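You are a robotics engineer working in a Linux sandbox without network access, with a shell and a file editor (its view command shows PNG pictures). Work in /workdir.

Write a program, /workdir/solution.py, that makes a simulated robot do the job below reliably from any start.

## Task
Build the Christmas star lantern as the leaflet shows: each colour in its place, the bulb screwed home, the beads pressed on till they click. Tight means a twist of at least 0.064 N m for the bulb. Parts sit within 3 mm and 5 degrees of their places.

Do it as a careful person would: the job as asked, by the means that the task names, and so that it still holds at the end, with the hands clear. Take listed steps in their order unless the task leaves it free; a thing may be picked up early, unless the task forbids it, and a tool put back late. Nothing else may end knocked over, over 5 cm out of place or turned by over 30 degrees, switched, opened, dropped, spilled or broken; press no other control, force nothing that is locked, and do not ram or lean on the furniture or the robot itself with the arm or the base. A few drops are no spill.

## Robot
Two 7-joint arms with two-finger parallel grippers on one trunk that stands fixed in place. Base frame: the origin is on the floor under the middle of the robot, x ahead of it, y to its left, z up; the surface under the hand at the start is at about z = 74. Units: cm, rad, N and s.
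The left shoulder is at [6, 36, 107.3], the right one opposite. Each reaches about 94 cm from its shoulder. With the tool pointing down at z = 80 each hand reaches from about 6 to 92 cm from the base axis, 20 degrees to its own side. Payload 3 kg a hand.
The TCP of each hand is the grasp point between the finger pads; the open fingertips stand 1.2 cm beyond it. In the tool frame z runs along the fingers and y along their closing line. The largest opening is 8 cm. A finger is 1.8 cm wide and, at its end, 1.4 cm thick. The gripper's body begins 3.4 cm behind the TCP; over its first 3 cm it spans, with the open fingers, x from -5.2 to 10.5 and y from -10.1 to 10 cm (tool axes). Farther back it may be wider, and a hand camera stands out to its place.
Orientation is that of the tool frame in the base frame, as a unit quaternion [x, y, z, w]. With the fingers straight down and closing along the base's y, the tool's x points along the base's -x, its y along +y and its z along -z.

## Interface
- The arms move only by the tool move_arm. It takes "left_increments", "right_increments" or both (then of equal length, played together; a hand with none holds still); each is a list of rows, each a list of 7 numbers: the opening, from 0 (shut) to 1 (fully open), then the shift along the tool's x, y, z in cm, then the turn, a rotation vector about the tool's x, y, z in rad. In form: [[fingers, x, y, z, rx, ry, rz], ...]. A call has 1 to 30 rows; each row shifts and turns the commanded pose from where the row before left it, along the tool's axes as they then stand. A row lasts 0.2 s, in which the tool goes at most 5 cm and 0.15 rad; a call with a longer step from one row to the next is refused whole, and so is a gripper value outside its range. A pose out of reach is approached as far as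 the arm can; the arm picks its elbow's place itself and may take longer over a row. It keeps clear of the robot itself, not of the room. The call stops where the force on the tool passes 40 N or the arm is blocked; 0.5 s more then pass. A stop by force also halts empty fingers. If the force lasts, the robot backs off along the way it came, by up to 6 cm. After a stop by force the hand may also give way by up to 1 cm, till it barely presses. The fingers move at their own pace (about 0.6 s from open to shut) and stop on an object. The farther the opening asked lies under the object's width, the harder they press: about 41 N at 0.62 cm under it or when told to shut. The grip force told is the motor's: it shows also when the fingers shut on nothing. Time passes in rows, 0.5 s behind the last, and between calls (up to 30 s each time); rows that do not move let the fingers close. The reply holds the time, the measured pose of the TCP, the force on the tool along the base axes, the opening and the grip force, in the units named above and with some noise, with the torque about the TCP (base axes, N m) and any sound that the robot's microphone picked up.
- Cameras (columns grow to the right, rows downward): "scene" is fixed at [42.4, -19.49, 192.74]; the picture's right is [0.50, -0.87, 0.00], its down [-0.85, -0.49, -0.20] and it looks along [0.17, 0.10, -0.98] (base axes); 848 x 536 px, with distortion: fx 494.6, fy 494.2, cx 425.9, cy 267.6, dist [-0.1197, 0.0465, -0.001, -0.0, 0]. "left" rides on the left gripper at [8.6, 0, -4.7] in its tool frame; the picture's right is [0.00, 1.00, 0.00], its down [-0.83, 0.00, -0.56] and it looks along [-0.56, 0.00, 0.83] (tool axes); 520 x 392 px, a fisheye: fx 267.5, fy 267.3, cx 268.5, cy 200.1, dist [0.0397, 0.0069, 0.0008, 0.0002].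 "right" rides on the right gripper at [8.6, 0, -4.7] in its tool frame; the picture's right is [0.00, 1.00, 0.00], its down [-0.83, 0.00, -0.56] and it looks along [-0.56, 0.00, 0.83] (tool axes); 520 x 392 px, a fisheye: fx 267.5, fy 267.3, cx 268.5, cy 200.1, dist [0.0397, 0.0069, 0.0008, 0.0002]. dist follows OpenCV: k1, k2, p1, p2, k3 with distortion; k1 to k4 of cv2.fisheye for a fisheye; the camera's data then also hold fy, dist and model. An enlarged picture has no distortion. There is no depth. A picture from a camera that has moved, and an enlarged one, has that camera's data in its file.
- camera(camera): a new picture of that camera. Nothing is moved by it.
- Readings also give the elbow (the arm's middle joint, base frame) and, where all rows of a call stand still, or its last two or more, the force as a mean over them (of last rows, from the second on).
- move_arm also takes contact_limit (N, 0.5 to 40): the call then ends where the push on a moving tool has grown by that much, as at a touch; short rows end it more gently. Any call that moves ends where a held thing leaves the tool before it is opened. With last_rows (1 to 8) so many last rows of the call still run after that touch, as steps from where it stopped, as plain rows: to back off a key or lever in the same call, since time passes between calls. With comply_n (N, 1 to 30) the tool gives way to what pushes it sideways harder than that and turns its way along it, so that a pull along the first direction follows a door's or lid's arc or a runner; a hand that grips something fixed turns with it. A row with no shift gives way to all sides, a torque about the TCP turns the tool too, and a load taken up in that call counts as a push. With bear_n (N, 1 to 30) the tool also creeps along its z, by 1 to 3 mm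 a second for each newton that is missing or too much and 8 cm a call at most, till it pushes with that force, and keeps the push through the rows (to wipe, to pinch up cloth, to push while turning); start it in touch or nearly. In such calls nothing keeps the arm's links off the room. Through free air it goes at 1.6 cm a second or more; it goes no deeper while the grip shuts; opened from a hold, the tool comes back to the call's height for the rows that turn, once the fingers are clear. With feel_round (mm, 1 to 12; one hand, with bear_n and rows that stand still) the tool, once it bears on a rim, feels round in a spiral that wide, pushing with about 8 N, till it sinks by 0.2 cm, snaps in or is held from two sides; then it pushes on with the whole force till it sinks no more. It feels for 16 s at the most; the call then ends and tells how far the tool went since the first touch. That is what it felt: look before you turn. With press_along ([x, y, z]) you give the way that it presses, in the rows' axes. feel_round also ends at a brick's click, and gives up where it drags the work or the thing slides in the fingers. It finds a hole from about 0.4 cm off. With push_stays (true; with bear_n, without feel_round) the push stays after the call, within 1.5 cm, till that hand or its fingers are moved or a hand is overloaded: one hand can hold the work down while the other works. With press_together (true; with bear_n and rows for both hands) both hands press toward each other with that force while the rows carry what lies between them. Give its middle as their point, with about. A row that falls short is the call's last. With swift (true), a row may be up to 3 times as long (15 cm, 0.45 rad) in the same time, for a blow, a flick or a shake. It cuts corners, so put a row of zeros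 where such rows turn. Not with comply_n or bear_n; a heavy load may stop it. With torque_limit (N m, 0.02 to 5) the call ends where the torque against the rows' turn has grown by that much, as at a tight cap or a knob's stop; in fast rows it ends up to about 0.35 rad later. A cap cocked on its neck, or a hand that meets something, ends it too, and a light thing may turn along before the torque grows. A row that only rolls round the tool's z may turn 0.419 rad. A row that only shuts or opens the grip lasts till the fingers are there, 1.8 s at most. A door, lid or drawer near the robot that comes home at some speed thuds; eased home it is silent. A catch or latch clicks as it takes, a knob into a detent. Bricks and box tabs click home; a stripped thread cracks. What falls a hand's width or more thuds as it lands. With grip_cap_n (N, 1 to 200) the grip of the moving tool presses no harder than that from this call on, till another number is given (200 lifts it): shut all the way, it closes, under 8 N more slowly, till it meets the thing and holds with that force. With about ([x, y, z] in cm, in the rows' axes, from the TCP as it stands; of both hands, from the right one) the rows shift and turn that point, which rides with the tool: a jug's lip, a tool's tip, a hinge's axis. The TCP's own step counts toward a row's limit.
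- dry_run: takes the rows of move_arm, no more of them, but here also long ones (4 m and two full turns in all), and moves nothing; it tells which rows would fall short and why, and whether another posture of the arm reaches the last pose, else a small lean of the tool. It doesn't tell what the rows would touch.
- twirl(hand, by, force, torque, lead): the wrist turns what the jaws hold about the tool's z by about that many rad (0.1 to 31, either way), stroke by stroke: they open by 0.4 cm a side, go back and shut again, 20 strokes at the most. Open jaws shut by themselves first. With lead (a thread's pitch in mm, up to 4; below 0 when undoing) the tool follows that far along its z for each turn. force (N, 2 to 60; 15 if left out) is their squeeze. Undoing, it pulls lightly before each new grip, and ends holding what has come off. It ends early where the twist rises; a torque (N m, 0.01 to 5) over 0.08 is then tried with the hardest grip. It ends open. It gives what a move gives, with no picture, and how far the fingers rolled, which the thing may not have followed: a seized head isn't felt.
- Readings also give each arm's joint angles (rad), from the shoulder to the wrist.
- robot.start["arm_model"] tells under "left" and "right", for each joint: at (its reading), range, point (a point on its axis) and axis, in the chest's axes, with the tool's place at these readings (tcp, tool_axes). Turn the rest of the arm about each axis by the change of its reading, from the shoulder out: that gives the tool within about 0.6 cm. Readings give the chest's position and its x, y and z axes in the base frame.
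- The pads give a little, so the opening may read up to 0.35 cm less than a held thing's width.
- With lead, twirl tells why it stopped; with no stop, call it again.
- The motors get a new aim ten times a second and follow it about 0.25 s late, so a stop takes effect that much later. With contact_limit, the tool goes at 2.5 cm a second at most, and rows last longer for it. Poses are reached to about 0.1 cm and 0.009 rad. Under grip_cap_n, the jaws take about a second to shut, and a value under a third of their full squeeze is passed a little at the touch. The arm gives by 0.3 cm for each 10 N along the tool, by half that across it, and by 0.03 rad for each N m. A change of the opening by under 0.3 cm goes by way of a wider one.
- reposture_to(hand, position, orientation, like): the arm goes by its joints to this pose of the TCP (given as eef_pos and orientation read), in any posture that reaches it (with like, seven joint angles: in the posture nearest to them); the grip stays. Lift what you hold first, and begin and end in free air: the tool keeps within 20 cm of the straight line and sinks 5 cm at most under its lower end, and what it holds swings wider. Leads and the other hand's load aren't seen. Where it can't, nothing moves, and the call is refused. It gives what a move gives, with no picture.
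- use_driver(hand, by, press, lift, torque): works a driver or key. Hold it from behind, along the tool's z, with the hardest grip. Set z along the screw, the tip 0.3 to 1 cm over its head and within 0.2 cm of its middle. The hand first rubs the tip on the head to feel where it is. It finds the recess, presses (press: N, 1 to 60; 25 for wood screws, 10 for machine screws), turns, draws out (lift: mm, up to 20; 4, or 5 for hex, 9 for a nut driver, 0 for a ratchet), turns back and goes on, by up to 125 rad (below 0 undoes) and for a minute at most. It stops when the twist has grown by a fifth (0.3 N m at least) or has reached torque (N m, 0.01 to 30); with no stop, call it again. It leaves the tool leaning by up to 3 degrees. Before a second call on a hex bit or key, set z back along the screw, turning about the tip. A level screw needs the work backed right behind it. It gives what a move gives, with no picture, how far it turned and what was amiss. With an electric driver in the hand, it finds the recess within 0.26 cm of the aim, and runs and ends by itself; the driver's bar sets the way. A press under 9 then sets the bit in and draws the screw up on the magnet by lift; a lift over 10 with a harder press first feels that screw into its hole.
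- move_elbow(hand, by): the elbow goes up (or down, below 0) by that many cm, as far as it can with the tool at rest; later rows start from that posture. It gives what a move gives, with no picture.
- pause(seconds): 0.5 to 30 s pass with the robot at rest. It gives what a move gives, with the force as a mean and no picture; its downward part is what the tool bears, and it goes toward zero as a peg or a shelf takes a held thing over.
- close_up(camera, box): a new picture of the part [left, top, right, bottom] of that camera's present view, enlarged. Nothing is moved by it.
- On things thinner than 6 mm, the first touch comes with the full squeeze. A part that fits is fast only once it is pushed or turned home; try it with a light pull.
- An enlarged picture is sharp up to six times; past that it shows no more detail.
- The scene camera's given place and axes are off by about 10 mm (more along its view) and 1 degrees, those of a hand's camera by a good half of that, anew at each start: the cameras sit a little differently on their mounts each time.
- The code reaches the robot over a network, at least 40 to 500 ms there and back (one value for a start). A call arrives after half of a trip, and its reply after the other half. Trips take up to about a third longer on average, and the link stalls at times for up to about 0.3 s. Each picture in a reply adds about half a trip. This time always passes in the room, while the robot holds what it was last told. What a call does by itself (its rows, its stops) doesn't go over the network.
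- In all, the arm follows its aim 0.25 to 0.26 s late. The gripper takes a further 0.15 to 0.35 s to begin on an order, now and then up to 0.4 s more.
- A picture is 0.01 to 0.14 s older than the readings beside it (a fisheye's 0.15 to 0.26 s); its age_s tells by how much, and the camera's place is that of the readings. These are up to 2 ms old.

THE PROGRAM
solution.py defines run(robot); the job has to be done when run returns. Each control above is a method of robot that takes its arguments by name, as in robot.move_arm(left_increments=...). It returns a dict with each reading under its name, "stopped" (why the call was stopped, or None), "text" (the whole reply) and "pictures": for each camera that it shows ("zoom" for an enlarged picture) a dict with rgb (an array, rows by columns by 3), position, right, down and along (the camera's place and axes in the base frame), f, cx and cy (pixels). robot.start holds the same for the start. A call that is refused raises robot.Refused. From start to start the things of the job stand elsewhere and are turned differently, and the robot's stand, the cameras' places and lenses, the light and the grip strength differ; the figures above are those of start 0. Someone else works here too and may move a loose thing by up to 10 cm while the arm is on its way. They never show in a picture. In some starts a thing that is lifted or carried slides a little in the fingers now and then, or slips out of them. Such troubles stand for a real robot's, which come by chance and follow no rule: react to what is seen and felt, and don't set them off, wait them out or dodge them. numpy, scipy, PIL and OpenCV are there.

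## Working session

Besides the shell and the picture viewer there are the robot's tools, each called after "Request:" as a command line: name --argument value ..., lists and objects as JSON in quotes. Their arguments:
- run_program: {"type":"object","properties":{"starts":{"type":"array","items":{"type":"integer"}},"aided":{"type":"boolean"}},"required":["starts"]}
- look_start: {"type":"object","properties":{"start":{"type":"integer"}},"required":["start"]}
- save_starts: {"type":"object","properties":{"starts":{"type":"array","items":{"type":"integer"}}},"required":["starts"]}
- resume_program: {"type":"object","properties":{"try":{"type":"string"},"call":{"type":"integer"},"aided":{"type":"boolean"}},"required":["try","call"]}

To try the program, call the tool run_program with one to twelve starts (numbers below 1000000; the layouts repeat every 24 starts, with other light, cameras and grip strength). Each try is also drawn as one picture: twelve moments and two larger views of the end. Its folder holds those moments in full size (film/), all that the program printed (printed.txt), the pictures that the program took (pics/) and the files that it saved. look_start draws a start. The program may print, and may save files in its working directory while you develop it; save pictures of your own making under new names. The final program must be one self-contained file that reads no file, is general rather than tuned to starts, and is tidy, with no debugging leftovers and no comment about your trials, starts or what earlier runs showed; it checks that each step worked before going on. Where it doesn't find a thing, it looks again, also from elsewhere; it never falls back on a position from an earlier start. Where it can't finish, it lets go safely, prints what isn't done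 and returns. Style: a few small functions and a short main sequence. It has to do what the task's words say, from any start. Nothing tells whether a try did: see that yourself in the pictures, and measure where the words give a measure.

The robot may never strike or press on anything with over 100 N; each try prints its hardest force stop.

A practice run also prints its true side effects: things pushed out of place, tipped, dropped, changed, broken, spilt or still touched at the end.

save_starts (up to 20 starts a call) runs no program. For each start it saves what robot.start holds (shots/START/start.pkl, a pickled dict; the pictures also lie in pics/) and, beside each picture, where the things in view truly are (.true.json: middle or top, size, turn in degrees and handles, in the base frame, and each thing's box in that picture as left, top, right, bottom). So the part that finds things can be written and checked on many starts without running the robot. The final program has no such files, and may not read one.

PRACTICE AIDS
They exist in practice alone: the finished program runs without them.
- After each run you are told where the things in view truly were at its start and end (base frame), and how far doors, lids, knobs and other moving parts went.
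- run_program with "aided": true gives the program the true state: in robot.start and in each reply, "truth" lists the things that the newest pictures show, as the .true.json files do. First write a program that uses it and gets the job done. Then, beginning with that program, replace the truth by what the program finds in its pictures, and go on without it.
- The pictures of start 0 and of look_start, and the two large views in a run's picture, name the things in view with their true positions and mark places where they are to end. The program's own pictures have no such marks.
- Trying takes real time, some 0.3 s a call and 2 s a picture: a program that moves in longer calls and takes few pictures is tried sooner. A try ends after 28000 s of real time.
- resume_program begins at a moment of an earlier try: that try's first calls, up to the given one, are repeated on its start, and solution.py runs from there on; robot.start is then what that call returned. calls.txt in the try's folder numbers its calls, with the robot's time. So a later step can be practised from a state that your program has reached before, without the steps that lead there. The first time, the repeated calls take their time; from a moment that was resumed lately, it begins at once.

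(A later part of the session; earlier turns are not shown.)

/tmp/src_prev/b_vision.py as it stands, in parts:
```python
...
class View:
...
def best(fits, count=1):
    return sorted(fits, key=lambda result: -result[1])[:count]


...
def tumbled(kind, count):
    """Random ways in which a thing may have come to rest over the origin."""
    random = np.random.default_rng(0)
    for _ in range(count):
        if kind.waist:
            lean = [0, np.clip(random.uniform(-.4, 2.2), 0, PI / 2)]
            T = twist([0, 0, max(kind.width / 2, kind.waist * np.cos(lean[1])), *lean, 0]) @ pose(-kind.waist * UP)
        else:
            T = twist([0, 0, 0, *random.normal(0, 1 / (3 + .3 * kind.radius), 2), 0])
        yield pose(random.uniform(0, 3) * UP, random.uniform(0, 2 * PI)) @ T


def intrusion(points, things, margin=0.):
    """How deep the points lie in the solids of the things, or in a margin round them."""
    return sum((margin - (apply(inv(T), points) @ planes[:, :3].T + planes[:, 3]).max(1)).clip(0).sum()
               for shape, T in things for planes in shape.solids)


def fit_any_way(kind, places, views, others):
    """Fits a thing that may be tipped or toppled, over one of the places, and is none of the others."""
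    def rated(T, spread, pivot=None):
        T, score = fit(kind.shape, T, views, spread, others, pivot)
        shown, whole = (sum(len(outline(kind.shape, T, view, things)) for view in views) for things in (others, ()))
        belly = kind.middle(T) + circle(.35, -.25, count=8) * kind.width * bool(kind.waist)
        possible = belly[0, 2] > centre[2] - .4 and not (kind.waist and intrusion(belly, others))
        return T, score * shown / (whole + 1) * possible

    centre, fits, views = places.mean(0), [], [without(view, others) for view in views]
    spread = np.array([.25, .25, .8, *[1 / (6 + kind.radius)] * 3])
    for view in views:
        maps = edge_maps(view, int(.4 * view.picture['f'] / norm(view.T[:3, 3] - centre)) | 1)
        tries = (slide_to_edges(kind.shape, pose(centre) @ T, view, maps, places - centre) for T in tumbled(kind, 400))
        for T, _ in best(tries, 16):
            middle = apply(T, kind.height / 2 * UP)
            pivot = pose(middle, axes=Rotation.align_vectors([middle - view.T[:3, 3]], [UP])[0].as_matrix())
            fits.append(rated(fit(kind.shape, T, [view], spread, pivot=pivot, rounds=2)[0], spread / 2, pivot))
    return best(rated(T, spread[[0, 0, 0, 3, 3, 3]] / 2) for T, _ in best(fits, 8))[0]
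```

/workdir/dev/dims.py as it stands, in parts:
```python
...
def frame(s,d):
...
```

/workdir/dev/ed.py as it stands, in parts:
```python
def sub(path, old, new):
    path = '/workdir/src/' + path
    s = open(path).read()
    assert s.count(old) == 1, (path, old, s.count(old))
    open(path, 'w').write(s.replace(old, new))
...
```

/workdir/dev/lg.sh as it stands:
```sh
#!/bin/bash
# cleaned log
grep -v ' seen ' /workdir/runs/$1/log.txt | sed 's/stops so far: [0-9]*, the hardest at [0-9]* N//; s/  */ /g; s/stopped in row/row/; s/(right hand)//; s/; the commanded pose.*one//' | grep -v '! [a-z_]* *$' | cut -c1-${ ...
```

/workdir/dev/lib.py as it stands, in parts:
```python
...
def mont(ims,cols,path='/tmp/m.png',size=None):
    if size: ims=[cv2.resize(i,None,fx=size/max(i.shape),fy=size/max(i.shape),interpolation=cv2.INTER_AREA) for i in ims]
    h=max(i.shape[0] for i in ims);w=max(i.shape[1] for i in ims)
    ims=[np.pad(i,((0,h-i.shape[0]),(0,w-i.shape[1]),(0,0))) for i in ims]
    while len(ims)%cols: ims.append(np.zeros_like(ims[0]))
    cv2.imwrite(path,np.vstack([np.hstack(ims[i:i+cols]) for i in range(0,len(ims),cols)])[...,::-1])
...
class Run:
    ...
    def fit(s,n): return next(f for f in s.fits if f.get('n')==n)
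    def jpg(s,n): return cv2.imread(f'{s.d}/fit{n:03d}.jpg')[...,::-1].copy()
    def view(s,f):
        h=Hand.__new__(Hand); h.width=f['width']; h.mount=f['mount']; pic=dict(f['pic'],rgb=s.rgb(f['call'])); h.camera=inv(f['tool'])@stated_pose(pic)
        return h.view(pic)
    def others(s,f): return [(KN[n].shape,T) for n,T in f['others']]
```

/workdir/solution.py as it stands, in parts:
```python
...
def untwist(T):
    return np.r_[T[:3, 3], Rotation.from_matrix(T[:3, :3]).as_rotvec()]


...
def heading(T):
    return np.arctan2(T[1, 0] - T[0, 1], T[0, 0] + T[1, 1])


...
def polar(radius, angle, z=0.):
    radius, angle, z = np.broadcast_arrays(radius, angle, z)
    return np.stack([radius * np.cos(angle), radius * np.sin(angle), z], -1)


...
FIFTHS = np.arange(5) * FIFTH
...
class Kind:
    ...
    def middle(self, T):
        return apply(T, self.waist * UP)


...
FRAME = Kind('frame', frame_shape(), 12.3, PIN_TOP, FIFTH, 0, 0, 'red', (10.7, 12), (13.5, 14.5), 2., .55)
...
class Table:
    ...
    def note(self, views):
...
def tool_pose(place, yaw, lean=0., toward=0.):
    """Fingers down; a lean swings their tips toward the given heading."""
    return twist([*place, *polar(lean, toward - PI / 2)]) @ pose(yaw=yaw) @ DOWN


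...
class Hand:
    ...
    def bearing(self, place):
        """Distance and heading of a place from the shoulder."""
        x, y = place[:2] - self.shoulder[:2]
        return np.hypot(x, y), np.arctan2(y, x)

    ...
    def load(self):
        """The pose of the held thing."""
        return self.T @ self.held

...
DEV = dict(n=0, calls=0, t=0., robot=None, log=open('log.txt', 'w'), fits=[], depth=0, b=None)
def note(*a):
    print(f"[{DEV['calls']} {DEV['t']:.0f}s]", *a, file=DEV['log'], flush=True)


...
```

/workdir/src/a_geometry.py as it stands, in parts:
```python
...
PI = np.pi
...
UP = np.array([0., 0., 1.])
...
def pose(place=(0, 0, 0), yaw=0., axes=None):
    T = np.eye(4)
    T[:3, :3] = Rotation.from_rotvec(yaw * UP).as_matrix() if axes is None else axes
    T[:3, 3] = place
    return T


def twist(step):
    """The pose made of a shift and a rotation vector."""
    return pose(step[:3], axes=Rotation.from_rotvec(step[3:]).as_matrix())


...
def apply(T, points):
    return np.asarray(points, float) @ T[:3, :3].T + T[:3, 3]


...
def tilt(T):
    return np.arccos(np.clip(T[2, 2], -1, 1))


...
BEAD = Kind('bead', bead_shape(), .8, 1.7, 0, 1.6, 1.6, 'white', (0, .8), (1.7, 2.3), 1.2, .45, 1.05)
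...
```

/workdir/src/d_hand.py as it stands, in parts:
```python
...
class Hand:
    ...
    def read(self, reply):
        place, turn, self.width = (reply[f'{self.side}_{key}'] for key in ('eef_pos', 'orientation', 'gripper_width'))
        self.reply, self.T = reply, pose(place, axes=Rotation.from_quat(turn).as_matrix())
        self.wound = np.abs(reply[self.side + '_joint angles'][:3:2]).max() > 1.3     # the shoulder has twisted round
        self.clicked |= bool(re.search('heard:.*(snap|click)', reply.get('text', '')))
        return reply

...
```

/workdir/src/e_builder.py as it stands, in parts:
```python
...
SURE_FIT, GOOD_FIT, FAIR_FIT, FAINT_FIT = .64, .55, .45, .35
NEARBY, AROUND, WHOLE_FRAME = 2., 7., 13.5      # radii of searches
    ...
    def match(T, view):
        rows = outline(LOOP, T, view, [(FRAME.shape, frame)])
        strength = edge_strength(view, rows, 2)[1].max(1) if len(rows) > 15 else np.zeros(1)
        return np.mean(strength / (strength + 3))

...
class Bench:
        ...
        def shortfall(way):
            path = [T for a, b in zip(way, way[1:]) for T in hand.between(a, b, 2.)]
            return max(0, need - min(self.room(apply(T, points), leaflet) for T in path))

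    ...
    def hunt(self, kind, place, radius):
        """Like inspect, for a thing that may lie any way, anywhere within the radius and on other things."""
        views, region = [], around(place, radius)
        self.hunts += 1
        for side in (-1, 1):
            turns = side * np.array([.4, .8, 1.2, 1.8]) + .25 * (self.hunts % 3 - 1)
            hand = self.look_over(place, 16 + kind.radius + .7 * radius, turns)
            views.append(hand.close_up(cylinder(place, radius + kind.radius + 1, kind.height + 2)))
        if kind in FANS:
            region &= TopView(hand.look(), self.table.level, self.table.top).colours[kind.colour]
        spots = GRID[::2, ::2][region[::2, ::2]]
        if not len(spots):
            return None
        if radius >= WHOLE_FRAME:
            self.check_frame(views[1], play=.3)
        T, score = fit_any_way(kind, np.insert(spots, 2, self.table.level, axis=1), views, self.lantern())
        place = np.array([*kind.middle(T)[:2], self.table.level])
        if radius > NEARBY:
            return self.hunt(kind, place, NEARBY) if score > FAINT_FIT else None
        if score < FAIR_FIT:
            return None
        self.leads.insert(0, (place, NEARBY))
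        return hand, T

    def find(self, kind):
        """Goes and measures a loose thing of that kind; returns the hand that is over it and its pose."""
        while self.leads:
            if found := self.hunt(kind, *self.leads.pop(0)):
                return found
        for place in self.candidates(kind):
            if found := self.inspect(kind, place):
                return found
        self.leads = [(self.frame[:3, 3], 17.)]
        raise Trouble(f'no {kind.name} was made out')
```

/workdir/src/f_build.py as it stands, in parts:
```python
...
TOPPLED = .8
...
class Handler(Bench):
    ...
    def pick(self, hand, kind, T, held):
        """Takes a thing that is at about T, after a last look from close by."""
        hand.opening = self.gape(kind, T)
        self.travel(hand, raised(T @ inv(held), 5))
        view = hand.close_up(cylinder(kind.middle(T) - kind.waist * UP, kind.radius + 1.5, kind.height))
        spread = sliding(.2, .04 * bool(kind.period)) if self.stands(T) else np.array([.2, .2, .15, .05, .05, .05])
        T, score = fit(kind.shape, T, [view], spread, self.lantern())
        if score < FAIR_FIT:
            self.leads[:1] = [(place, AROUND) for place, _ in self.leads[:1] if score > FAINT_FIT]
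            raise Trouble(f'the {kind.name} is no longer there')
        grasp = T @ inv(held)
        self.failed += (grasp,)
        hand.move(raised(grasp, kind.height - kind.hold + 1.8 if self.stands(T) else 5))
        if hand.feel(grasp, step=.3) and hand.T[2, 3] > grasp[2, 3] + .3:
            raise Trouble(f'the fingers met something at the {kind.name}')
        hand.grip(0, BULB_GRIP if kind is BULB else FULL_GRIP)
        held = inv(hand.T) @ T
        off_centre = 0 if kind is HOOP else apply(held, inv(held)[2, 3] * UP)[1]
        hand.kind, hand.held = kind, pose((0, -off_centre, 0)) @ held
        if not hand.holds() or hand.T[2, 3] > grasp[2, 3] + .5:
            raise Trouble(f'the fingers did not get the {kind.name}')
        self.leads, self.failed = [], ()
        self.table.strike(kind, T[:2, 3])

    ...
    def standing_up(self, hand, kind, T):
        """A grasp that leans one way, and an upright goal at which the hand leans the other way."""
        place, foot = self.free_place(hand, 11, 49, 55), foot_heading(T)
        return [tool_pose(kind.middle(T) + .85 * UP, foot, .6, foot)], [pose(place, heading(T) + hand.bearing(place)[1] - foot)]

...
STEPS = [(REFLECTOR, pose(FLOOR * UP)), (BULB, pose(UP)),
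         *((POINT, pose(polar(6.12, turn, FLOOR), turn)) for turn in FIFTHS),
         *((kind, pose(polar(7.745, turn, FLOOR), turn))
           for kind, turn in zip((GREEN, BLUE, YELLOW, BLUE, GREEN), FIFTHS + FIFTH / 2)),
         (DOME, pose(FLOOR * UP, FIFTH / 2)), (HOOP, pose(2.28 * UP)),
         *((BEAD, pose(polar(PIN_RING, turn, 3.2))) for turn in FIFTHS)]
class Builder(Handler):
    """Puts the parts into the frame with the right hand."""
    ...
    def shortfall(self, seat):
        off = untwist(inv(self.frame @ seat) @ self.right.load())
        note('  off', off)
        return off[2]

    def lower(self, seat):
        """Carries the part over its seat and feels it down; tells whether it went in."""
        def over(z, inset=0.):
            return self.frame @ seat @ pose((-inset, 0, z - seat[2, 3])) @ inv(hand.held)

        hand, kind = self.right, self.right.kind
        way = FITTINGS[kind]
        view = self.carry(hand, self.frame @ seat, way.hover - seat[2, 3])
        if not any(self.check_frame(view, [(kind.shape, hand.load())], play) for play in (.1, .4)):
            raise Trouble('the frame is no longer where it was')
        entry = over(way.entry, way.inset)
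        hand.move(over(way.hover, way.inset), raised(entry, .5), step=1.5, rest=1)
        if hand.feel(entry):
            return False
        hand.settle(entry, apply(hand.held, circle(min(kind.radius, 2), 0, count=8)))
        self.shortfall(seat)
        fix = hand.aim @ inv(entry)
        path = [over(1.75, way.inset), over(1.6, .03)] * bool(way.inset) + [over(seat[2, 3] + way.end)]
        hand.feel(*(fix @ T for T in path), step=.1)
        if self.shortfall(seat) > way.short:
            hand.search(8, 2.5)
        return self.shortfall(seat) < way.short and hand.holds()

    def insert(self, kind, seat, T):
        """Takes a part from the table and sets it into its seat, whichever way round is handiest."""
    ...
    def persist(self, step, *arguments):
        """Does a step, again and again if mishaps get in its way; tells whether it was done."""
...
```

```bash
cd /workdir; cat dev/lib.py dev/ed.py dev/main_beads.py; W=170 dev/lg.sh 021_start117 | grep -A1 " way#" | grep -v '^--' | awk 'NR%3!=1' | head -80; ls runs/021_start117/*.pkl
```

```text
import pickle,json,time,glob,sys,os
for _f in sorted(glob.glob('/workdir/src/[a-y]_*.py')): exec(compile(open(_f).read(),_f,'exec'))
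np.set_printoptions(precision=3,suppress=True,linewidth=170)
def fingers0(T,w):
    s=Shape()
    for sg in(1,-1): s.solid(np.r_[box((-1.1,1.1),(sg*(w/2-.1),sg*(w/2+1.7)),(1.4,)),box((-1.5,1.5),(sg*(w/2-.1),sg*(w/2+3.5)),(-3.6,))])
    s.solid(box((-3,3),(-11,11),(-3.2,-9))); return [(s,T)]
def draw(view,things,others=(),im=None,col=(0,255,0)):
    im=view.rgb.copy() if im is None else im
    for sh,T in things:
        r=outline(sh,T,view,others)
        for u in view.project(r[:,:3]): cv2.circle(im,(int(round(u[0]*8)),int(round(u[1]*8))),6,col,-1,cv2.LINE_AA,3)
    return im
def mont(ims,cols,path='/tmp/m.png',size=None):
    if size: ims=[cv2.resize(i,None,fx=size/max(i.shape),fy=size/max(i.shape),interpolation=cv2.INTER_AREA) for i in ims]
    h=max(i.shape[0] for i in ims);w=max(i.shape[1] for i in ims)
    ims=[np.pad(i,((0,h-i.shape[0]),(0,w-i.shape[1]),(0,0))) for i in ims]
    while len(ims)%cols: ims.append(np.zeros_like(ims[0]))
    cv2.imwrite(path,np.vstack([np.hstack(ims[i:i+cols]) for i in range(0,len(ims),cols)])[...,::-1])
def truth(s):
    return json.load(open(f'/workdir/shots/{s}/pics/000_scene.true.json'))['things']+json.load(open(f'/workdir/shots/{s}/pics/000_left.true.json'))['things']+json.load(open(f'/workdir/shots/{s}/pics/000_right.true.json'))['things']
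def table_pic(tb,views):
    im=np.zeros((*GRID.shape[:2],3),np.uint8); best=np.full(GRID.shape[:2],9.)
    for v in views:
        tv=TopView(v,tb.level,tb.top); r=cv2.remap(v.rgb,v.project(np.dstack([GRID,np.full(GRID.shape[:2],75.2)])).astype(np.float32),None,1)
        m=tv.seen&(tv.slant<best); im[m]=r[m]; best[m]=tv.slant[m]
    for m,c in((tb.top,(255,255,255)),(tb.leaflet,(255,0,255)),(tb.clutter&tb.top,(0,90,255))):
        cv2.drawContours(im,cv2.findContours(m.astype(np.uint8),cv2.RETR_LIST,cv2.CHAIN_APPROX_NONE)[0],-1,c,1)
    for k,l in tb.sightings.items():
        for p,sc in l: cv2.putText(im,f'{k.name[:3]}{sc:.1f}',tuple(int(c) for c in cell(p)[::-1]),0,.4,(0,255,255))
    return im
if os.path.exists('/tmp/m.png'): os.remove('/tmp/m.png')
KN={k.name:k for k in KINDS}
class Run:
    def __init__(s,d):
        s.d=d=glob.glob(f'/workdir/runs/{d}')[0]; x=pickle.load(open(d+'/fits.pkl','rb')); s.fits=x['fits']; s.states=x['states']
        calls=[int(l.split()[0]) for l in open(d+'/calls.txt') if l.split()[-1] in('camera','close_up')]
        files=sorted((f for f in glob.glob(d+'/pics/*.png') if not os.path.basename(f).startswith('000')),key=lambda f:int(os.path.basename(f).split('_')[0]))
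        s.files=dict(zip(calls,files))
    def rgb(s,call): return cv2.imread(s.files[call])[...,::-1].copy()
    def fit(s,n): return next(f for f in s.fits if f.get('n')==n)
    def jpg(s,n): return cv2.imread(f'{s.d}/fit{n:03d}.jpg')[...,::-1].copy()
    def view(s,f):
        h=Hand.__new__(Hand); h.width=f['width']; h.mount=f['mount']; pic=dict(f['pic'],rgb=s.rgb(f['call'])); h.camera=inv(f['tool'])@stated_pose(pic)
        return h.view(pic)
    def others(s,f): return [(KN[n].shape,T) for n,T in f['others']]
def sub(path, old, new):
    path = '/workdir/src/' + path
    s = open(path).read()
    assert s.count(old) == 1, (path, old, s.count(old))
    open(path, 'w').write(s.replace(old, new))
def between(path, a, b, new):
    path = '/workdir/src/' + path
    s = open(path).read()
    assert s.count(a) == 1, (path, a, s.count(a))
    i = s.index(a); j = s.index(b, i + 1) if b else len(s)
    open(path, 'w').write(s[:i] + new + s[j:])


def run(robot):
    b = Builder(Spy(robot))
    rng = np.random.default_rng(int(100 * sum(robot.start['left_eef_pos'])) + 1)
    try:
        if b.persist(b.calibrate):
            for kind, seat in STEPS[:1] + STEPS[12:]:
                dump_state(b)
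                note('=====', kind.name)
                share, radius, angle, part, lean = rng.random(5)
                if kind is BEAD:
                    def where(start):
                        if share < .35:
                            return apply(b.frame, polar(13.2 + radius, angle * 2 * PI))
                        return start + (b.frame[:3, 3] - start) * .3 * part
                    fumble(b, kind, seat, where, z=5.3 if share < .35 else 3., lean=-.7 * (share >= .35))
                elif not b.persist(b.install, kind, seat):
                    break
        b.persist(b.withdraw)
        print('BUILT', len(b.built) - 1, 'of 8', DEV['t'])
        b.locate_frame()
    except Exception:
        note(traceback.format_exc())
        print(traceback.format_exc()[-300:])
    finish()
[209 430s] way#48 hunt bead 0.69 at [ 57.11 -21.61 73.99] moved [-9.487 9.388 -0.004 -0.061 -0.061 2.351]
[209 430s] tilt 0.07, 3520 places, 31 s [([56.4, -0.3, 74.7], 90)]
[213 466s] way#50 hunt bead 0.69 at [ 57.08 -21.66 74.13] moved [ 0.081 -0.059 0.133 0.002 -0.003 -2.848]
[213 466s] tilt 0.00, 80 places, 18 s [([56.4, -0.3, 74.7], 90)]
[250 564s] way#65 hunt bead 0.63 at [56.01 -0.96 74.77] moved [-0.192 -0.564 0.774 -0.805 1.435 0.782]
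[250 564s] tilt 1.59, 80 places, 16 s [([56.4, -0.3, 74.7], 90)]
[265 620s] way#70 hunt bead 0.69 at [ 61.48 -66.02 74.81] moved [ 0.684 -1.022 0.812 -1.869 0.666 1.835]
[265 620s] tilt 1.60, 81 places, 16 s [([60.8, -65.5, 74.7], 90)]
[318 747s] way#78 hunt bead 0.59 at [ 57.16 -52.01 74.83] moved [-0.237 -0.606 0.833 -0.847 1.423 0.734]
[318 747s] tilt 1.61, 78 places, 16 s [([57.6, -51.3, 74.7], 90)]
[334 804s] way#83 hunt bead 0.38 at [ 61.6 -65.12 74.28] moved [ 0.802 -0.122 0.284 -1.176 -0.022 1.845]
[334 804s] tilt 1.00, 81 places, 16 s [([61.0, -64.7, 74.7], 90)]
[403 945s] way#97 hunt bead 0.47 at [ 61.76 -65. 74.48] moved [ 0.765 -0.201 0.48 -1.651 0.246 2.315]
[403 945s] tilt 1.23, 80 places, 14 s [([61.0, -64.7, 74.7], 90)]
[413 977s] way#100 hunt bead 0.58 at [ 61.75 -64.9 74.45] moved [ 0.948 -0.302 0.454 -1.6 0.055 2.343]
[413 977s] tilt 1.18, 973 places, 14 s [([61.0, -64.7, 74.7], 90)]
[417 998s] way#102 hunt bead 0.36 at [ 61.15 -64.84 74.04] moved [ 0.355 -0.241 0.04 -0.163 0.12 -0.781]
[417 998s] tilt 0.20, 81 places, 12 s [([61.0, -64.7, 74.7], 90)]
[426 1024s] way#105 hunt bead 0.64 at [47.28 -7.22 74.82] moved [-0.523 0.381 0.818 0.378 1.564 -0.303]
[426 1024s] tilt 1.60, 80 places, 12 s [([61.0, -64.7, 74.7], 90)]
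[441 1074s] way#110 hunt bead 0.66 at [ 59.78 -76.69 74.83] moved [ 0.775 -0.485 0.836 -1.961 0.43 1.868]
[441 1074s] tilt 1.60, 78 places, 11 s [([61.0, -64.7, 74.7], 90)]
[449 1102s] way#113 hunt bead 0.46 at [ 59.74 -76.79 74.47] moved [ 0.944 -0.59 0.472 -1.468 0.223 1.828]
[449 1102s] tilt 1.24, 81 places, 11 s [([61.0, -64.7, 74.7], 90)]
[457 1129s] way#116 hunt bead 0.50 at [ 59.12 -76.3 74.46] moved [ 0.121 -0.104 0.461 0.092 0.04 -1.771]
[457 1129s] tilt 0.09, 964 places, 14 s [([61.0, -64.7, 74.7], 90)]
[463 1151s] way#118 hunt bead 0.68 at [ 59.79 -76.69 74.82] moved [ 0.791 -0.295 0.82 -1.961 0.435 1.872]
[463 1151s] tilt 1.60, 80 places, 12 s [([61.0, -64.7, 74.7], 90)]
[481 1201s] way#123 hunt bead 0.50 at [ 59.82 -76.85 74.51] moved [ 0.815 -0.646 0.516 -1.4 0.415 1.739]
[481 1201s] tilt 1.25, 78 places, 15 s [([61.0, -64.7, 74.7], 90)]
[550 1356s] way#138 hunt bead 0.46 at [ 61.76 -64.94 74.56] moved [ 0.763 -0.137 0.565 -1.753 0.2 2.293]
[550 1356s] tilt 1.30, 80 places, 18 s [([61.0, -64.7, 74.7], 90)]
[568 1413s] way#143 hunt bead 0.70 at [ 59.44 -77.07 74.8 ] moved [ 1.036 -0.871 0.804 -1.879 0.694 1.866]
[568 1413s] tilt 1.60, 81 places, 18 s [([58.8, -76.6, 74.7], 90)]
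[576 1448s] way#146 hunt bead 0.63 at [ 59.44 -77.06 74.83] moved [ 0.841 -0.663 0.835 -1.878 0.606 1.823]
[576 1448s] tilt 1.59, 80 places, 17 s [([58.8, -76.6, 74.7], 90)]
[590 1501s] way#151 hunt bead 0.68 at [ 59.46 -76.88 74.81] moved [ 1.061 -0.683 0.807 -1.896 0.562 1.827]
[590 1501s] tilt 1.60, 81 places, 17 s [([58.8, -76.4, 74.7], 90)]
[600 1536s] way#154 hunt bead 0.68 at [ 59.43 -76.86 74.82] moved [ 0.835 -0.658 0.824 -1.9 0.607 1.848]
[600 1536s] tilt 1.60, 78 places, 18 s [([58.8, -76.4, 74.7], 90)]
[616 1589s] way#159 hunt bead 0.64 at [ 59.34 -76.79 74.81] moved [ 0.94 -0.591 0.81 -1.87 0.62 1.818]
[616 1589s] tilt 1.59, 81 places, 18 s [([58.7, -76.3, 74.7], 90)]
[624 1623s] way#162 hunt bead 0.39 at [ 58.33 -76. 74.86] moved [-0.267 0.205 0.864 0.592 1.608 -0.484]
[624 1623s] tilt 1.69, 78 places, 14 s [([58.7, -76.3, 74.7], 90)]
[661 1707s] way#165 hunt bead 0.66 at [ 59.37 -76.83 74.74] moved [ 0.571 -0.428 0.745 -1.868 0.625 1.813]
[661 1707s] tilt 1.60, 78 places, 18 s [([58.7, -76.3, 74.7], 90)]
[675 1759s] way#170 hunt bead 0.67 at [ 61.88 -65.71 74.79] moved [ 1.079 -0.712 0.79 -2.002 0.509 1.973]
[675 1759s] tilt 1.60, 81 places, 15 s [([61.1, -65.4, 74.7], 90)]
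[738 1897s] way#178 hunt bead 0.46 at [ 58.96 -59.33 74.7 ] moved [ 0.164 0.47 0.705 0.881 1.422 -0.928]
[738 1897s] tilt 1.59, 81 places, 18 s [([59.0, -59.5, 74.7], 90)]
[754 1955s] way#183 hunt bead 0.66 at [ 58.92 -71.6 74.8 ] moved [-0.677 0.205 0.806 0.402 1.547 -0.51 ]
[754 1955s] tilt 1.58, 81 places, 19 s [([59.6, -72.0, 74.7], 90)]
[773 2015s] way#189 hunt bead 0.40 at [ 56.39 -49.95 74.47] moved [ 0.385 -0.351 0.476 -0.654 -0.013 1.753]
[773 2015s] tilt 0.57, 78 places, 19 s [([56.2, -49.8, 74.7], 90)]
[800 2089s] way#192 hunt bead 0.57 at [ 56.49 -49.06 74.75] moved [ 0.491 0.74 0.752 1.45 1.046 -1.42 ]
[800 2089s] tilt 1.58, 81 places, 16 s [([56.2, -49.8, 74.7], 90)]
[818 2145s] way#197 hunt bead 0.69 at [ 61.48 -65.51 74.76] moved [ 0.685 -0.512 0.76 -1.987 0.44 1.92 ]
[818 2145s] tilt 1.60, 81 places, 15 s [([60.7, -65.2, 74.7], 90)]
[838 2197s] way#204 hunt bead 0.70 at [ 51.18 -57.15 74.73] moved [-0.617 0.45 0.735 0.416 1.537 -0.431]
[838 2197s] tilt 1.58, 80 places, 17 s [([51.8, -57.5, 74.7], 90)]
[852 2255s] way#209 hunt bead 0.61 at [ 61.75 -65.51 74.79] moved [ 0.952 -0.514 0.796 -1.966 0.497 1.923]
[852 2255s] tilt 1.59, 81 places, 16 s [([61.0, -65.1, 74.7], 90)]
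[866 2304s] way#214 hunt bead 0.70 at [ 61.51 -65.5 74.77] moved [ 0.713 -0.497 0.776 -1.982 0.444 1.912]
[866 2304s] tilt 1.60, 81 places, 19 s [([60.8, -65.1, 74.7], 90)]
runs/021_start117/fits.pkl
```

```bash
cd /workdir; cat > /tmp/t1.py <<'E'
exec(open('/workdir/dev/lib.py').read())
R=Run('021_start117')
def tumbled(kind, count):
    random = np.random.default_rng(0)
    for _ in range(count):
        if kind.waist:
            lean = [0, np.clip(random.uniform(-.5, 3.), 0, PI / 2)]
            T = twist([0, 0, max(kind.width / 2, kind.waist * np.cos(lean[1])), *lean, 0]) @ pose(-kind.waist * UP)
        else:
            T = twist([0, 0, 0, *random.normal(0, 1 / (3 + .3 * kind.radius), 2), 0])
        yield pose(max(0, random.uniform(-1.5, 3)) * UP, random.uniform(0, 2 * PI)) @ T
ims=[]
for n in map(int,sys.argv[1:]):
    f=R.fit(n); g=R.fit(n-1)
    views=[R.view(g),R.view(f)]
    t=time.time()
    T,s=fit_any_way(BEAD,f['spread'],views,R.others(f))
    print(n,'old %.2f %.2f'%(f['score'],tilt(f['T'])),'new %.2f %.2f'%(s,tilt(T)),T[:3,3],'%.0fs'%(time.time()-t),flush=True)
E
(python3 /tmp/t1.py 83 97 100 102 113 > /tmp/o1 2>&1 &  python3 /tmp/t1.py 116 123 138 189 162 178 > /tmp/o2 2>&1; wait); cat /tmp/o1 /tmp/o2
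python3 - <<'E'
exec(open('/workdir/dev/lib.py').read())
R=Run('021_start117')
mont([R.jpg(n) for n in (82,83,96,97,112,113,122,123,137,138,188,189)],4,size=400)
E
```

```text
83 old 0.38 1.00 new 0.37 1.97 [ 60.599 -64.624  75.096] 23s
97 old 0.47 1.23 new 0.66 1.60 [ 61.813 -64.884  74.79 ] 25s
100 old 0.58 1.18 new 0.51 0.12 [ 61.017 -64.71   74.441] 29s
102 old 0.36 0.20 new 0.43 1.58 [ 60.783 -64.682  74.731] 25s
113 old 0.46 1.24 new 0.66 1.59 [ 59.836 -76.717  74.721] 24s
116 old 0.50 0.09 new 0.57 2.00 [ 58.803 -76.146  74.999] 28s
123 old 0.50 1.25 new 0.69 1.60 [ 59.899 -76.798  74.788] 25s
138 old 0.46 1.30 new 0.66 1.59 [ 61.8   -64.873  74.779] 25s
189 old 0.40 0.57 new 0.52 1.60 [ 56.447 -49.051  74.841] 25s
162 old 0.39 1.69 new 0.60 1.60 [ 59.337 -76.796  74.773] 25s
178 old 0.46 1.59 new 0.62 1.60 [ 59.391 -60.311  74.703] 19s
```

View /tmp/m.png

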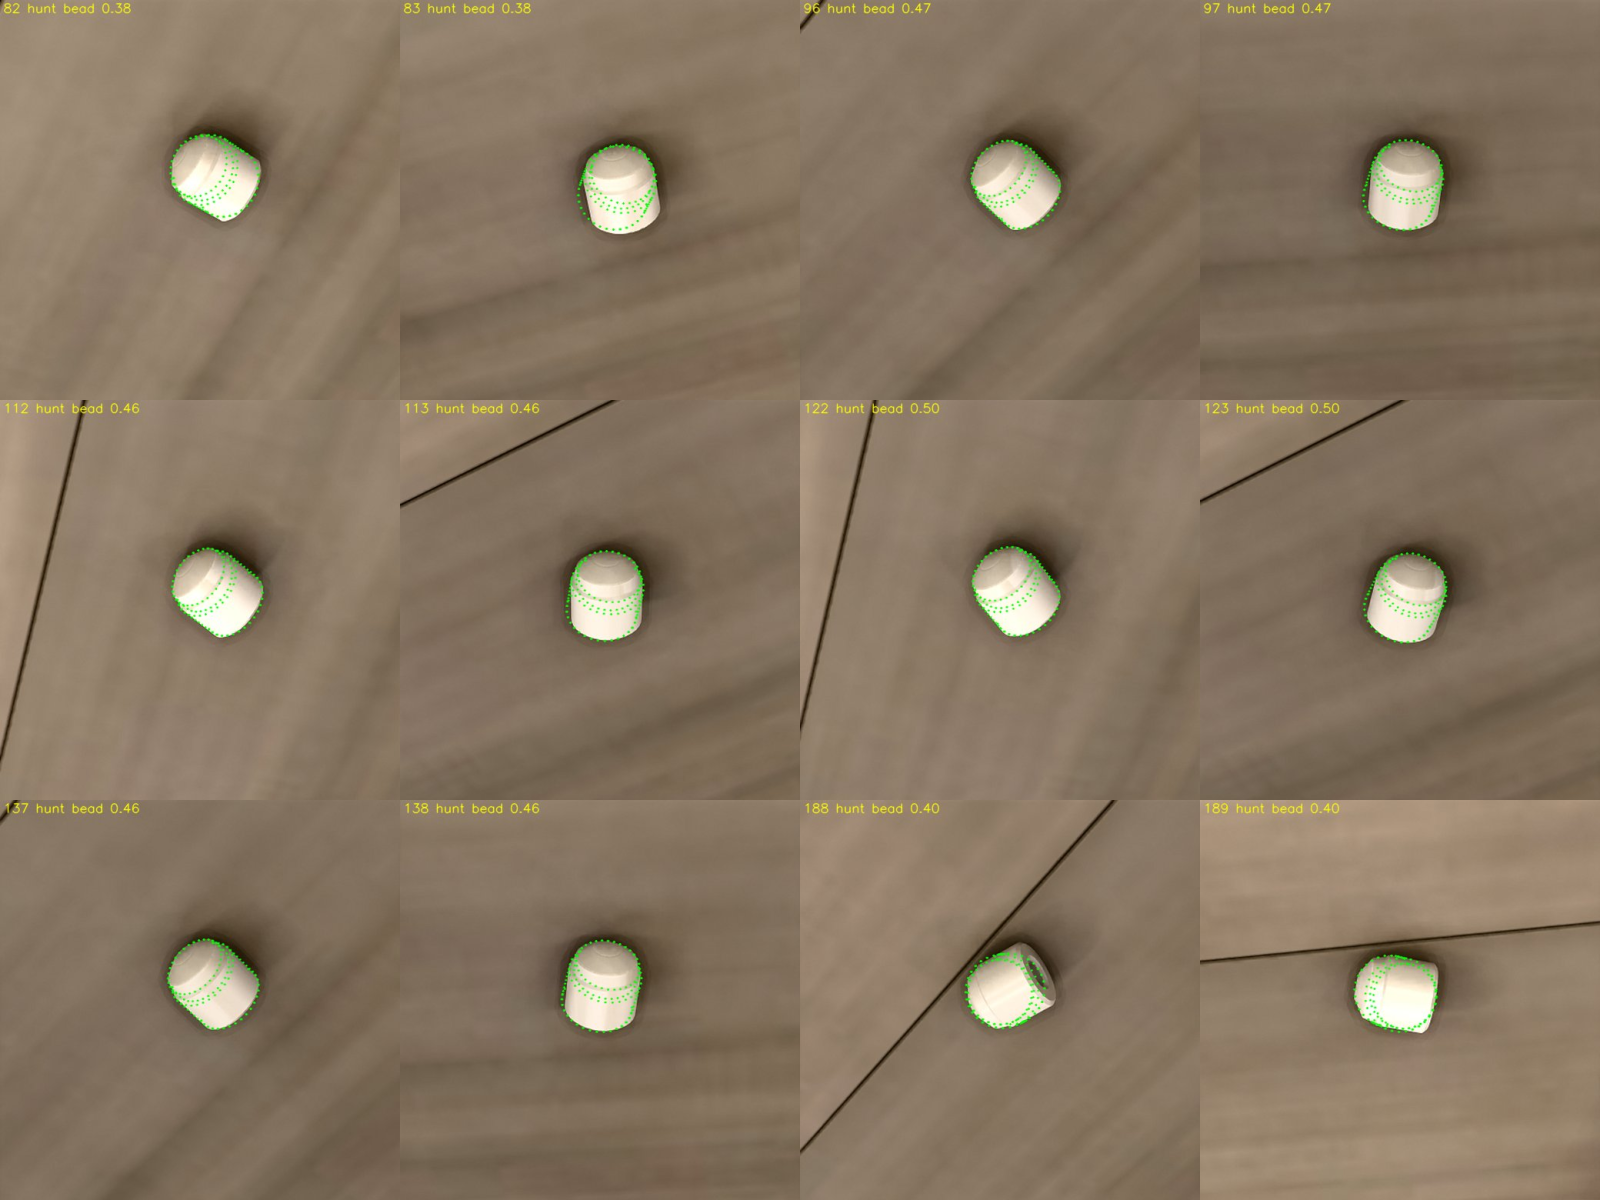

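```bash
cd /workdir; cp -r src /tmp/src_021; cat > /tmp/e.py <<'E'
exec(open('/workdir/dev/ed.py').read())
sub('b_vision.py', "random.uniform(-.4, 2.2), 0, PI / 2)]", "random.uniform(-.5, 3.), 0, PI / 2)]")
sub('b_vision.py', "yield pose(random.uniform(0, 3) * UP,", "yield pose(max(0, random.uniform(-1.5, 3)) * UP,")
sub('b_vision.py', """def intrusion(points""", '''def rolled(kind, T):
    """A thing that may topple, stood up and laid down every way round about its centre."""
    centre, half = apply(T, kind.height / 2 * UP), pose(-kind.height / 2 * UP)
    lying = [pose(centre, k * PI / 8) @ twist([0, 0, 0, 0, PI / 2, 0]) @ half for k in range(16)]
    return [pose(centre) @ half, *lying] if kind.waist else []


def intrusion(points''')
sub('b_vision.py', """    return best(rated(T, spread[[0, 0, 0, 3, 3, 3]] / 2) for T, _ in best(fits, 8))[0]
""", """    spread = spread[[0, 0, 0, 3, 3, 3]] / 2
    found = best(rated(T, spread) for T, _ in best(fits, 8))[0]
    return best([found, *(rated(T, spread) for T in rolled(kind, found[0]))])[0]
""")
E
python3 /tmp/e.py; sed -i '/^def tumbled/,/^ims=/d' /tmp/t1.py
(python3 /tmp/t1.py 83 97 100 102 113 48 > /tmp/o1 2>&1 &  python3 /tmp/t1.py 116 123 138 189 162 50 > /tmp/o2 2>&1; wait); cat /tmp/o1 /tmp/o2
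```

```text
83 old 0.38 1.00 new 0.61 1.60 [ 61.815 -64.893  74.773] 30s
97 old 0.47 1.23 new 0.66 1.60 [ 61.813 -64.884  74.79 ] 33s
100 old 0.58 1.18 new 0.65 1.64 [ 61.814 -64.912  74.804] 35s
102 old 0.36 0.20 new 0.44 1.60 [ 60.779 -64.683  74.738] 30s
113 old 0.46 1.24 new 0.66 1.59 [ 59.836 -76.717  74.721] 30s
48 old 0.69 0.07 new 0.69 0.06 [ 57.104 -21.614  73.986] 40s
116 old 0.50 0.09 new 0.68 1.61 [ 59.85  -76.727  74.738] 35s
123 old 0.50 1.25 new 0.69 1.60 [ 59.899 -76.798  74.788] 32s
138 old 0.46 1.30 new 0.66 1.59 [ 61.8   -64.873  74.779] 31s
189 old 0.40 0.57 new 0.52 1.60 [ 56.447 -49.051  74.841] 30s
162 old 0.39 1.69 new 0.60 1.60 [ 59.337 -76.796  74.773] 30s
50 old 0.69 0.00 new 0.69 0.00 [ 57.081 -21.659  74.129] 26s
```

```bash
cd /workdir; cat > /tmp/e.py <<'E'
exec(open('/workdir/dev/ed.py').read())
sub('f_build.py', "return [tool_pose(kind.middle(T) + .85 * UP, foot, .6, foot)], [pose(place, heading(T) + hand.bearing(place)[1] - foot)]",
 """grasp = tool_pose(kind.middle(T) + polar(-.42, foot, .9), foot, .6, foot)
        return [grasp], [pose(place, heading(T) + hand.bearing(place)[1] - foot)]""")
sub('f_build.py', """        grasp = T @ inv(held)
        self.failed""", """        grasp, leeway = T @ inv(held), .3 if tilt(T) < TOPPLED else .6
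        self.failed""")
sub('f_build.py', "hand.T[2, 3] > grasp[2, 3] + .3:", "hand.T[2, 3] > grasp[2, 3] + leeway:")
sub('f_build.py', "hand.T[2, 3] > grasp[2, 3] + .5:", "hand.T[2, 3] > grasp[2, 3] + leeway + .2:")
sub('e_builder.py', """        place = np.array([*kind.middle(T)[:2], self.table.level])
        if radius > NEARBY:
            return self.hunt(kind, place, NEARBY) if score > FAINT_FIT else None
        if score < FAIR_FIT:
            return None
        self.leads.insert(0, (place, NEARBY))
""", """        found = np.array([*kind.middle(T)[:2], self.table.level])
        if radius > NEARBY:
            return self.hunt(kind, found, NEARBY) if score > FAINT_FIT else None
        expected = norm(found - place) < .3 and norm(found - self.frame[:3, 3]) > FRAME.radius
        if score < (FAINT_FIT if expected else FAIR_FIT):
            return None
        self.leads.insert(0, (found, NEARBY))
""")
sub('e_builder.py', """        self.leads = [(self.frame[:3, 3], 17.)]
""", """        rim = apply(self.frame, polar(FRAME.radius, FIFTHS + self.surveys))
        self.leads = [(self.frame[:3, 3], WHOLE_FRAME), *((place, AROUND) for place in rim)]
""")
E
python3 /tmp/e.py
cat > dev/final.py <<'E'
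import glob, re
text = ''.join(open(f).read() for f in sorted(glob.glob('/workdir/src/[a-y]_*.py')))
lines = [l for l in text.split('\n') if not re.match(r'\s*note\(', l) and not l.endswith('# DEV')]
open('/workdir/solution.py', 'w').write('\n'.join(lines) + open('/workdir/dev/main_final.py').read())
exec(open('/workdir/solution.py').read(), {})
print(len(lines))
E
cat > dev/main_final.py <<'E'


def run(robot):
    builder, steps = Builder(robot), list(STEPS)
    if builder.persist(builder.calibrate):
        while steps and builder.persist(builder.install, *steps[0]):
            steps.pop(0)
    if not builder.persist(builder.withdraw):
        print('Not done: taking the hands clear.')
    print('Not done: ' + ', '.join(kind.name for kind, _ in steps) + '.' if steps else 'The lantern is built.')
E
python3 - <<'E'
exec(open('/workdir/dev/ed.py').read())
sub('f_build.py', """        off = untwist(inv(self.frame @ seat) @ self.right.load())
        note('  off', off)
        return off[2]
""", """        note('  off', untwist(inv(self.frame @ seat) @ self.right.load()))
        return (inv(self.frame @ seat) @ self.right.load())[2, 3]
""")
sub('f_build.py', """        self.shortfall(seat)
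        fix""", """        self.shortfall(seat)  # DEV
        fix""")
E
python3 dev/final.py; grep -n "note(" solution.py; tail -40 solution.py
```

```text
1418
605:    def note(self, views):
962:        self.table.note(views)
1052:        self.table.note([hand.look()])
            self.locate_frame()
        if self.stands(T):
            self.insert(kind, seat, T)
        elif kind in FASTENED:
            self.take_in_place(kind, pose(T[:3, 3]))
        self.right.kind, self.leads = None, [(self.frame[:3, 3], WHOLE_FRAME)]
        if kind is BULB:
            self.screw_home()
        if kind is BEAD:
            self.press_on(seat)
        self.right.let_go()
        self.verify(kind, seat)
        self.built.append((kind, seat))
        self.leads, self.shaken = [], kind in (BULB, HOOP)

    def persist(self, step, *arguments):
        """Does a step, again and again if mishaps get in its way; tells whether it was done."""
        for _ in range(ATTEMPTS):
            try:
                step(*arguments)
                return True
            except (Trouble, self.robot.Refused) as trouble:
                print(f'Mishap: {trouble}.')
                self.shaken = True
        return False

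    def withdraw(self):
        self.empty_hands()
        self.park(self.left)
        self.park(self.right)


def run(robot):
    builder, steps = Builder(robot), list(STEPS)
    if builder.persist(builder.calibrate):
        while steps and builder.persist(builder.install, *steps[0]):
            steps.pop(0)
    if not builder.persist(builder.withdraw):
        print('Not done: taking the hands clear.')
    print('Not done: ' + ', '.join(kind.name for kind, _ in steps) + '.' if steps else 'The lantern is built.')
```

```bash
cd /workdir; ls shots | sort -n | tr '\n' ' '; python3 - <<'E'
import json,glob,cv2,numpy as np,os
d=json.load(open('/workdir/shots/1/pics/000_scene.true.json'))
print(d.keys()); print([ (t['name']) for t in d['things']])
ims=[]
for s in sorted(map(int,os.listdir('/workdir/shots')))[:24]:
    best=None
    for cam in ('left','right'):
        for t in json.load(open(f'/workdir/shots/{s}/pics/000_{cam}.true.json'))['things']:
            if 'leaflet' in t['name']:
                b=t['box']; a=(b[2]-b[0])*(b[3]-b[1])
                if best is None or a>best[0]: best=(a,cam,b)
    if best is None: continue
    b=[int(x) for x in best[2]]
    im=cv2.imread(f'/workdir/shots/{s}/pics/000_{best[1]}.png')[max(0,b[1]):b[3],max(0,b[0]):b[2]]
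    im=cv2.resize(im,(300,240),interpolation=cv2.INTER_CUBIC); cv2.putText(im,str(s),(4,20),0,.7,(0,0,255),2); ims.append(im)
while len(ims)%6: ims.append(ims[0]*0)
cv2.imwrite('/tmp/m.png',np.vstack([np.hstack(ims[i:i+6]) for i in range(0,len(ims),6)]))
E
```

```text
0 1 2 3 4 5 6 7 8 9 10 11 12 13 14 15 16 17 18 19 20 21 22 23 dict_keys(['time_s', 'things'])
['lantern frame', 'star point', 'fan pane', 'star point', 'fan pane', 'star point', 'fan pane', 'star point', 'fan pane', 'star point', 'fan pane', 'shell dome', 'reflector', 'hoop', 'bulb', 'bead']Traceback (most recent call last):
  File "<stdin>", line 17, in <module>
    return _nx.concatenate(arrs, 0, dtype=dtype, casting=casting)
           ~~~~~~~~~~~~~~~^^^^^^^^^^^^^^^^^^^^^^^^^^^^^^^^^^^^^^^
ValueError: need at least one array to concatenate
```

```bash
cd /workdir; python3 - <<'E'
import json,glob,cv2,numpy as np,os
d=json.load(open('/workdir/shots/1/pics/000_scene.true.json'))
print(d['things'][2])
ims=[]
for s in range(24):
    im=cv2.imread(f'/workdir/shots/{s}/pics/000_scene.png')
    ims.append(cv2.resize(im,(424,268),interpolation=cv2.INTER_AREA))
cv2.imwrite('/tmp/m.png',np.vstack([np.hstack(ims[i:i+4]) for i in range(0,12,4)]))
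E
ls /tmp/*.py dev | head -80
```

```text
{'name': 'fan pane', 'centre': [69.3, 16.5, 75.4], 'size': [11.6, 4.9, 2.9], 'yaw': -81.0, 'tilt': 0, 'foot_top_z': [74.0, 76.9], 'box': [236, 355, 295, 405]}
/tmp/a.py
/tmp/b.py
/tmp/c017.py
/tmp/e.py
/tmp/main.py
/tmp/summ.py
/tmp/summ2.py
/tmp/t.py
/tmp/t1.py
/tmp/t2.py
/tmp/t3.py
/tmp/t3b.py
/tmp/t4.py
/tmp/t5.py

dev:
ba0.py
base.py
blob.py
chk.py
dims.json
dims.py
ed.py
eng.py
final.py
lg.sh
lib.py
main_beads.py
main_final.py
main_full.py
main_fumble.py
mk.sh
mont.py
s2.sh
sum.sh
tr.sh
```

```bash
cd /workdir; python3 - <<'E'
import json,glob,cv2,numpy as np,os
ims=[]
for s in range(24):
    c=[]
    for cam in('left','right'):
        im=cv2.imread(f'/workdir/shots/{s}/pics/000_{cam}.png')
        g=im.min(2).astype(np.float32); m=cv2.blur((g>np.percentile(g[60:],93)).astype(np.float32),(90,90)); m[200:]=0
        y,x=np.unravel_index(m.argmax(),m.shape); c.append((m.max(),im,x,y))
    _,im,x,y=max(c,key=lambda t:t[0]); x=np.clip(x,90,430); y=np.clip(y,75,300)
    im=cv2.resize(im[y-75:y+75,x-90:x+90],(324,270),interpolation=cv2.INTER_CUBIC); cv2.putText(im,str(s),(4,20),0,.7,(0,0,255),2); ims.append(im)
cv2.imwrite('/tmp/m.png',np.vstack([np.hstack(ims[i:i+6]) for i in range(0,24,6)]))
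E
```

```text
(no output)
```

View /tmp/m.png

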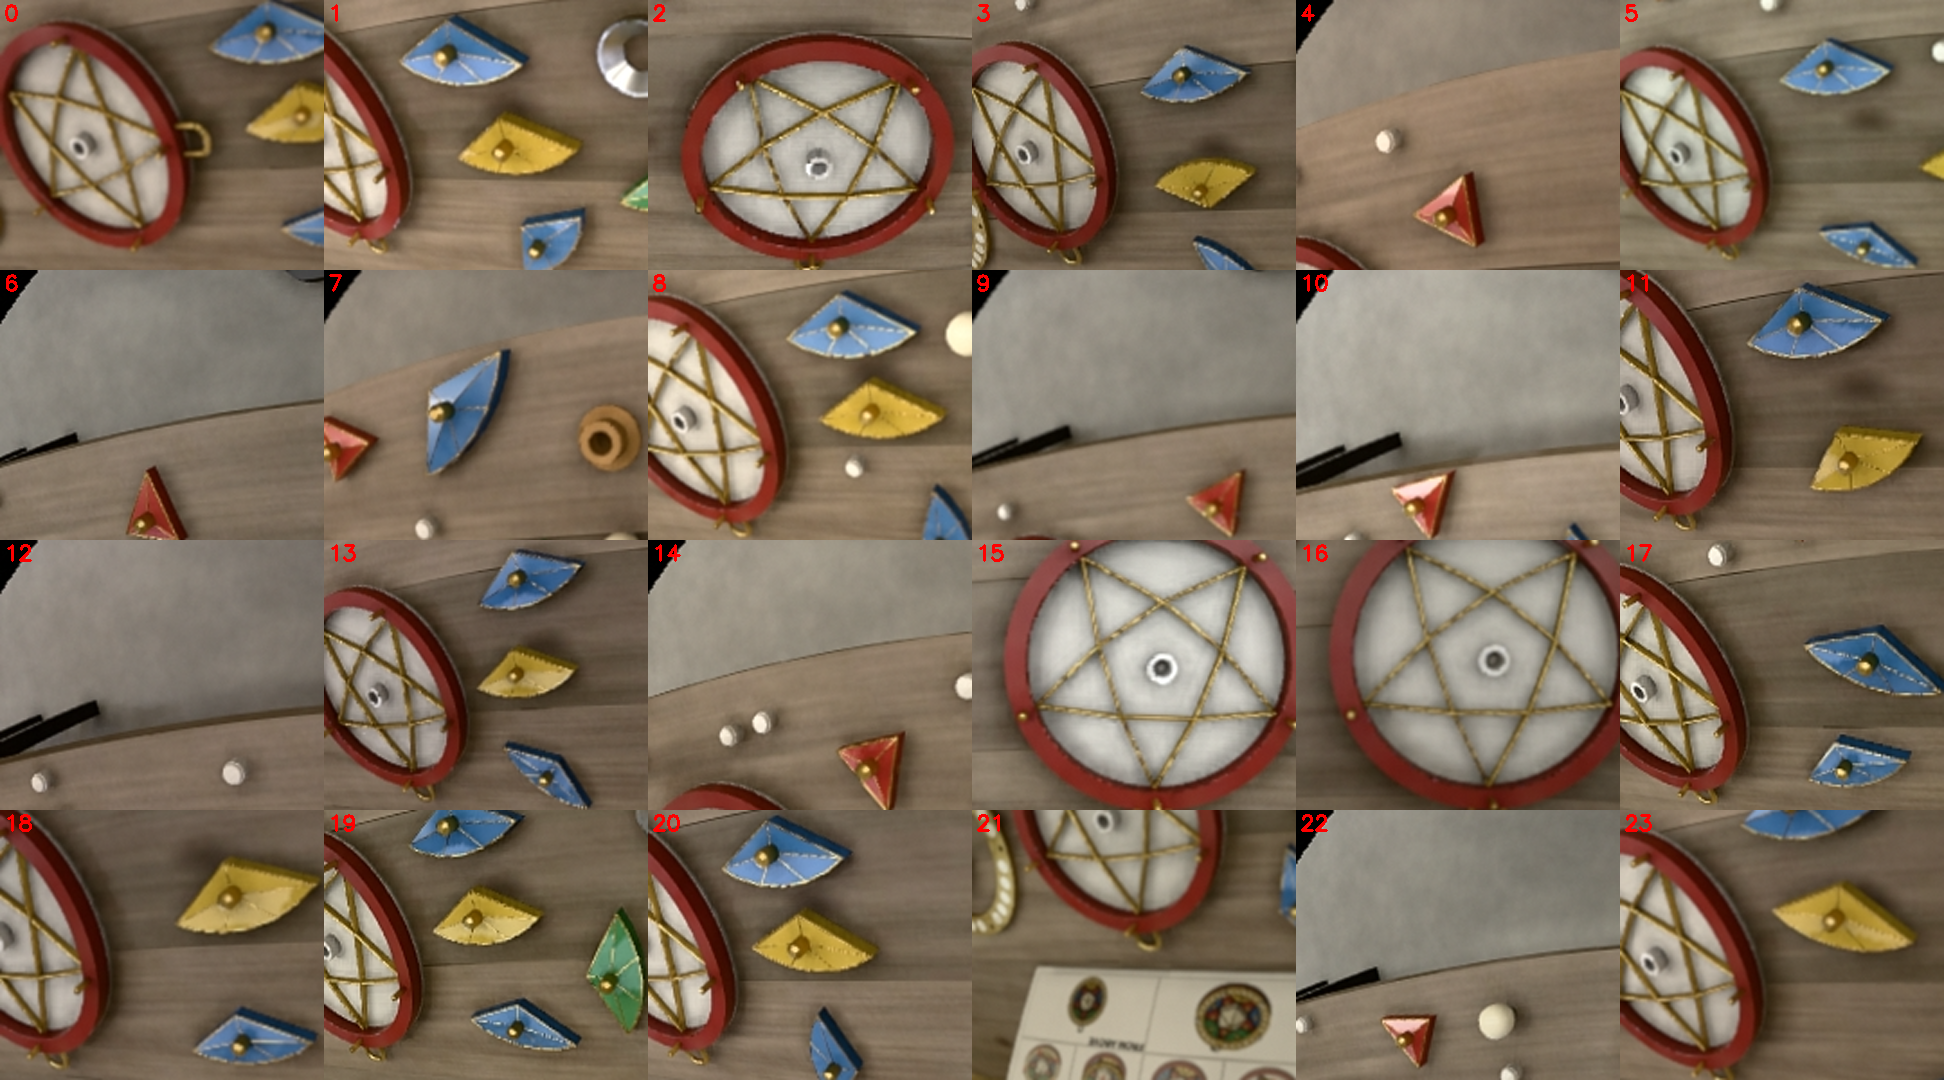

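```bash
cd /workdir; python3 - <<'E'
import json,glob,cv2,numpy as np,os
ims=[]
for s in range(24):
    im=cv2.imread(f'/workdir/shots/{s}/pics/000_right.png')[232:392,190:450][::-1,::-1]
    im=cv2.resize(im,(390,240),interpolation=cv2.INTER_CUBIC); im=np.clip(im*1.3,0,255).astype(np.uint8); cv2.putText(im,str(s),(4,20),0,.7,(0,0,255),2); ims.append(im)
cv2.imwrite('/tmp/m.png',np.vstack([np.hstack(ims[i:i+4]) for i in range(0,24,4)]))
E
```

```text
(no output)
```

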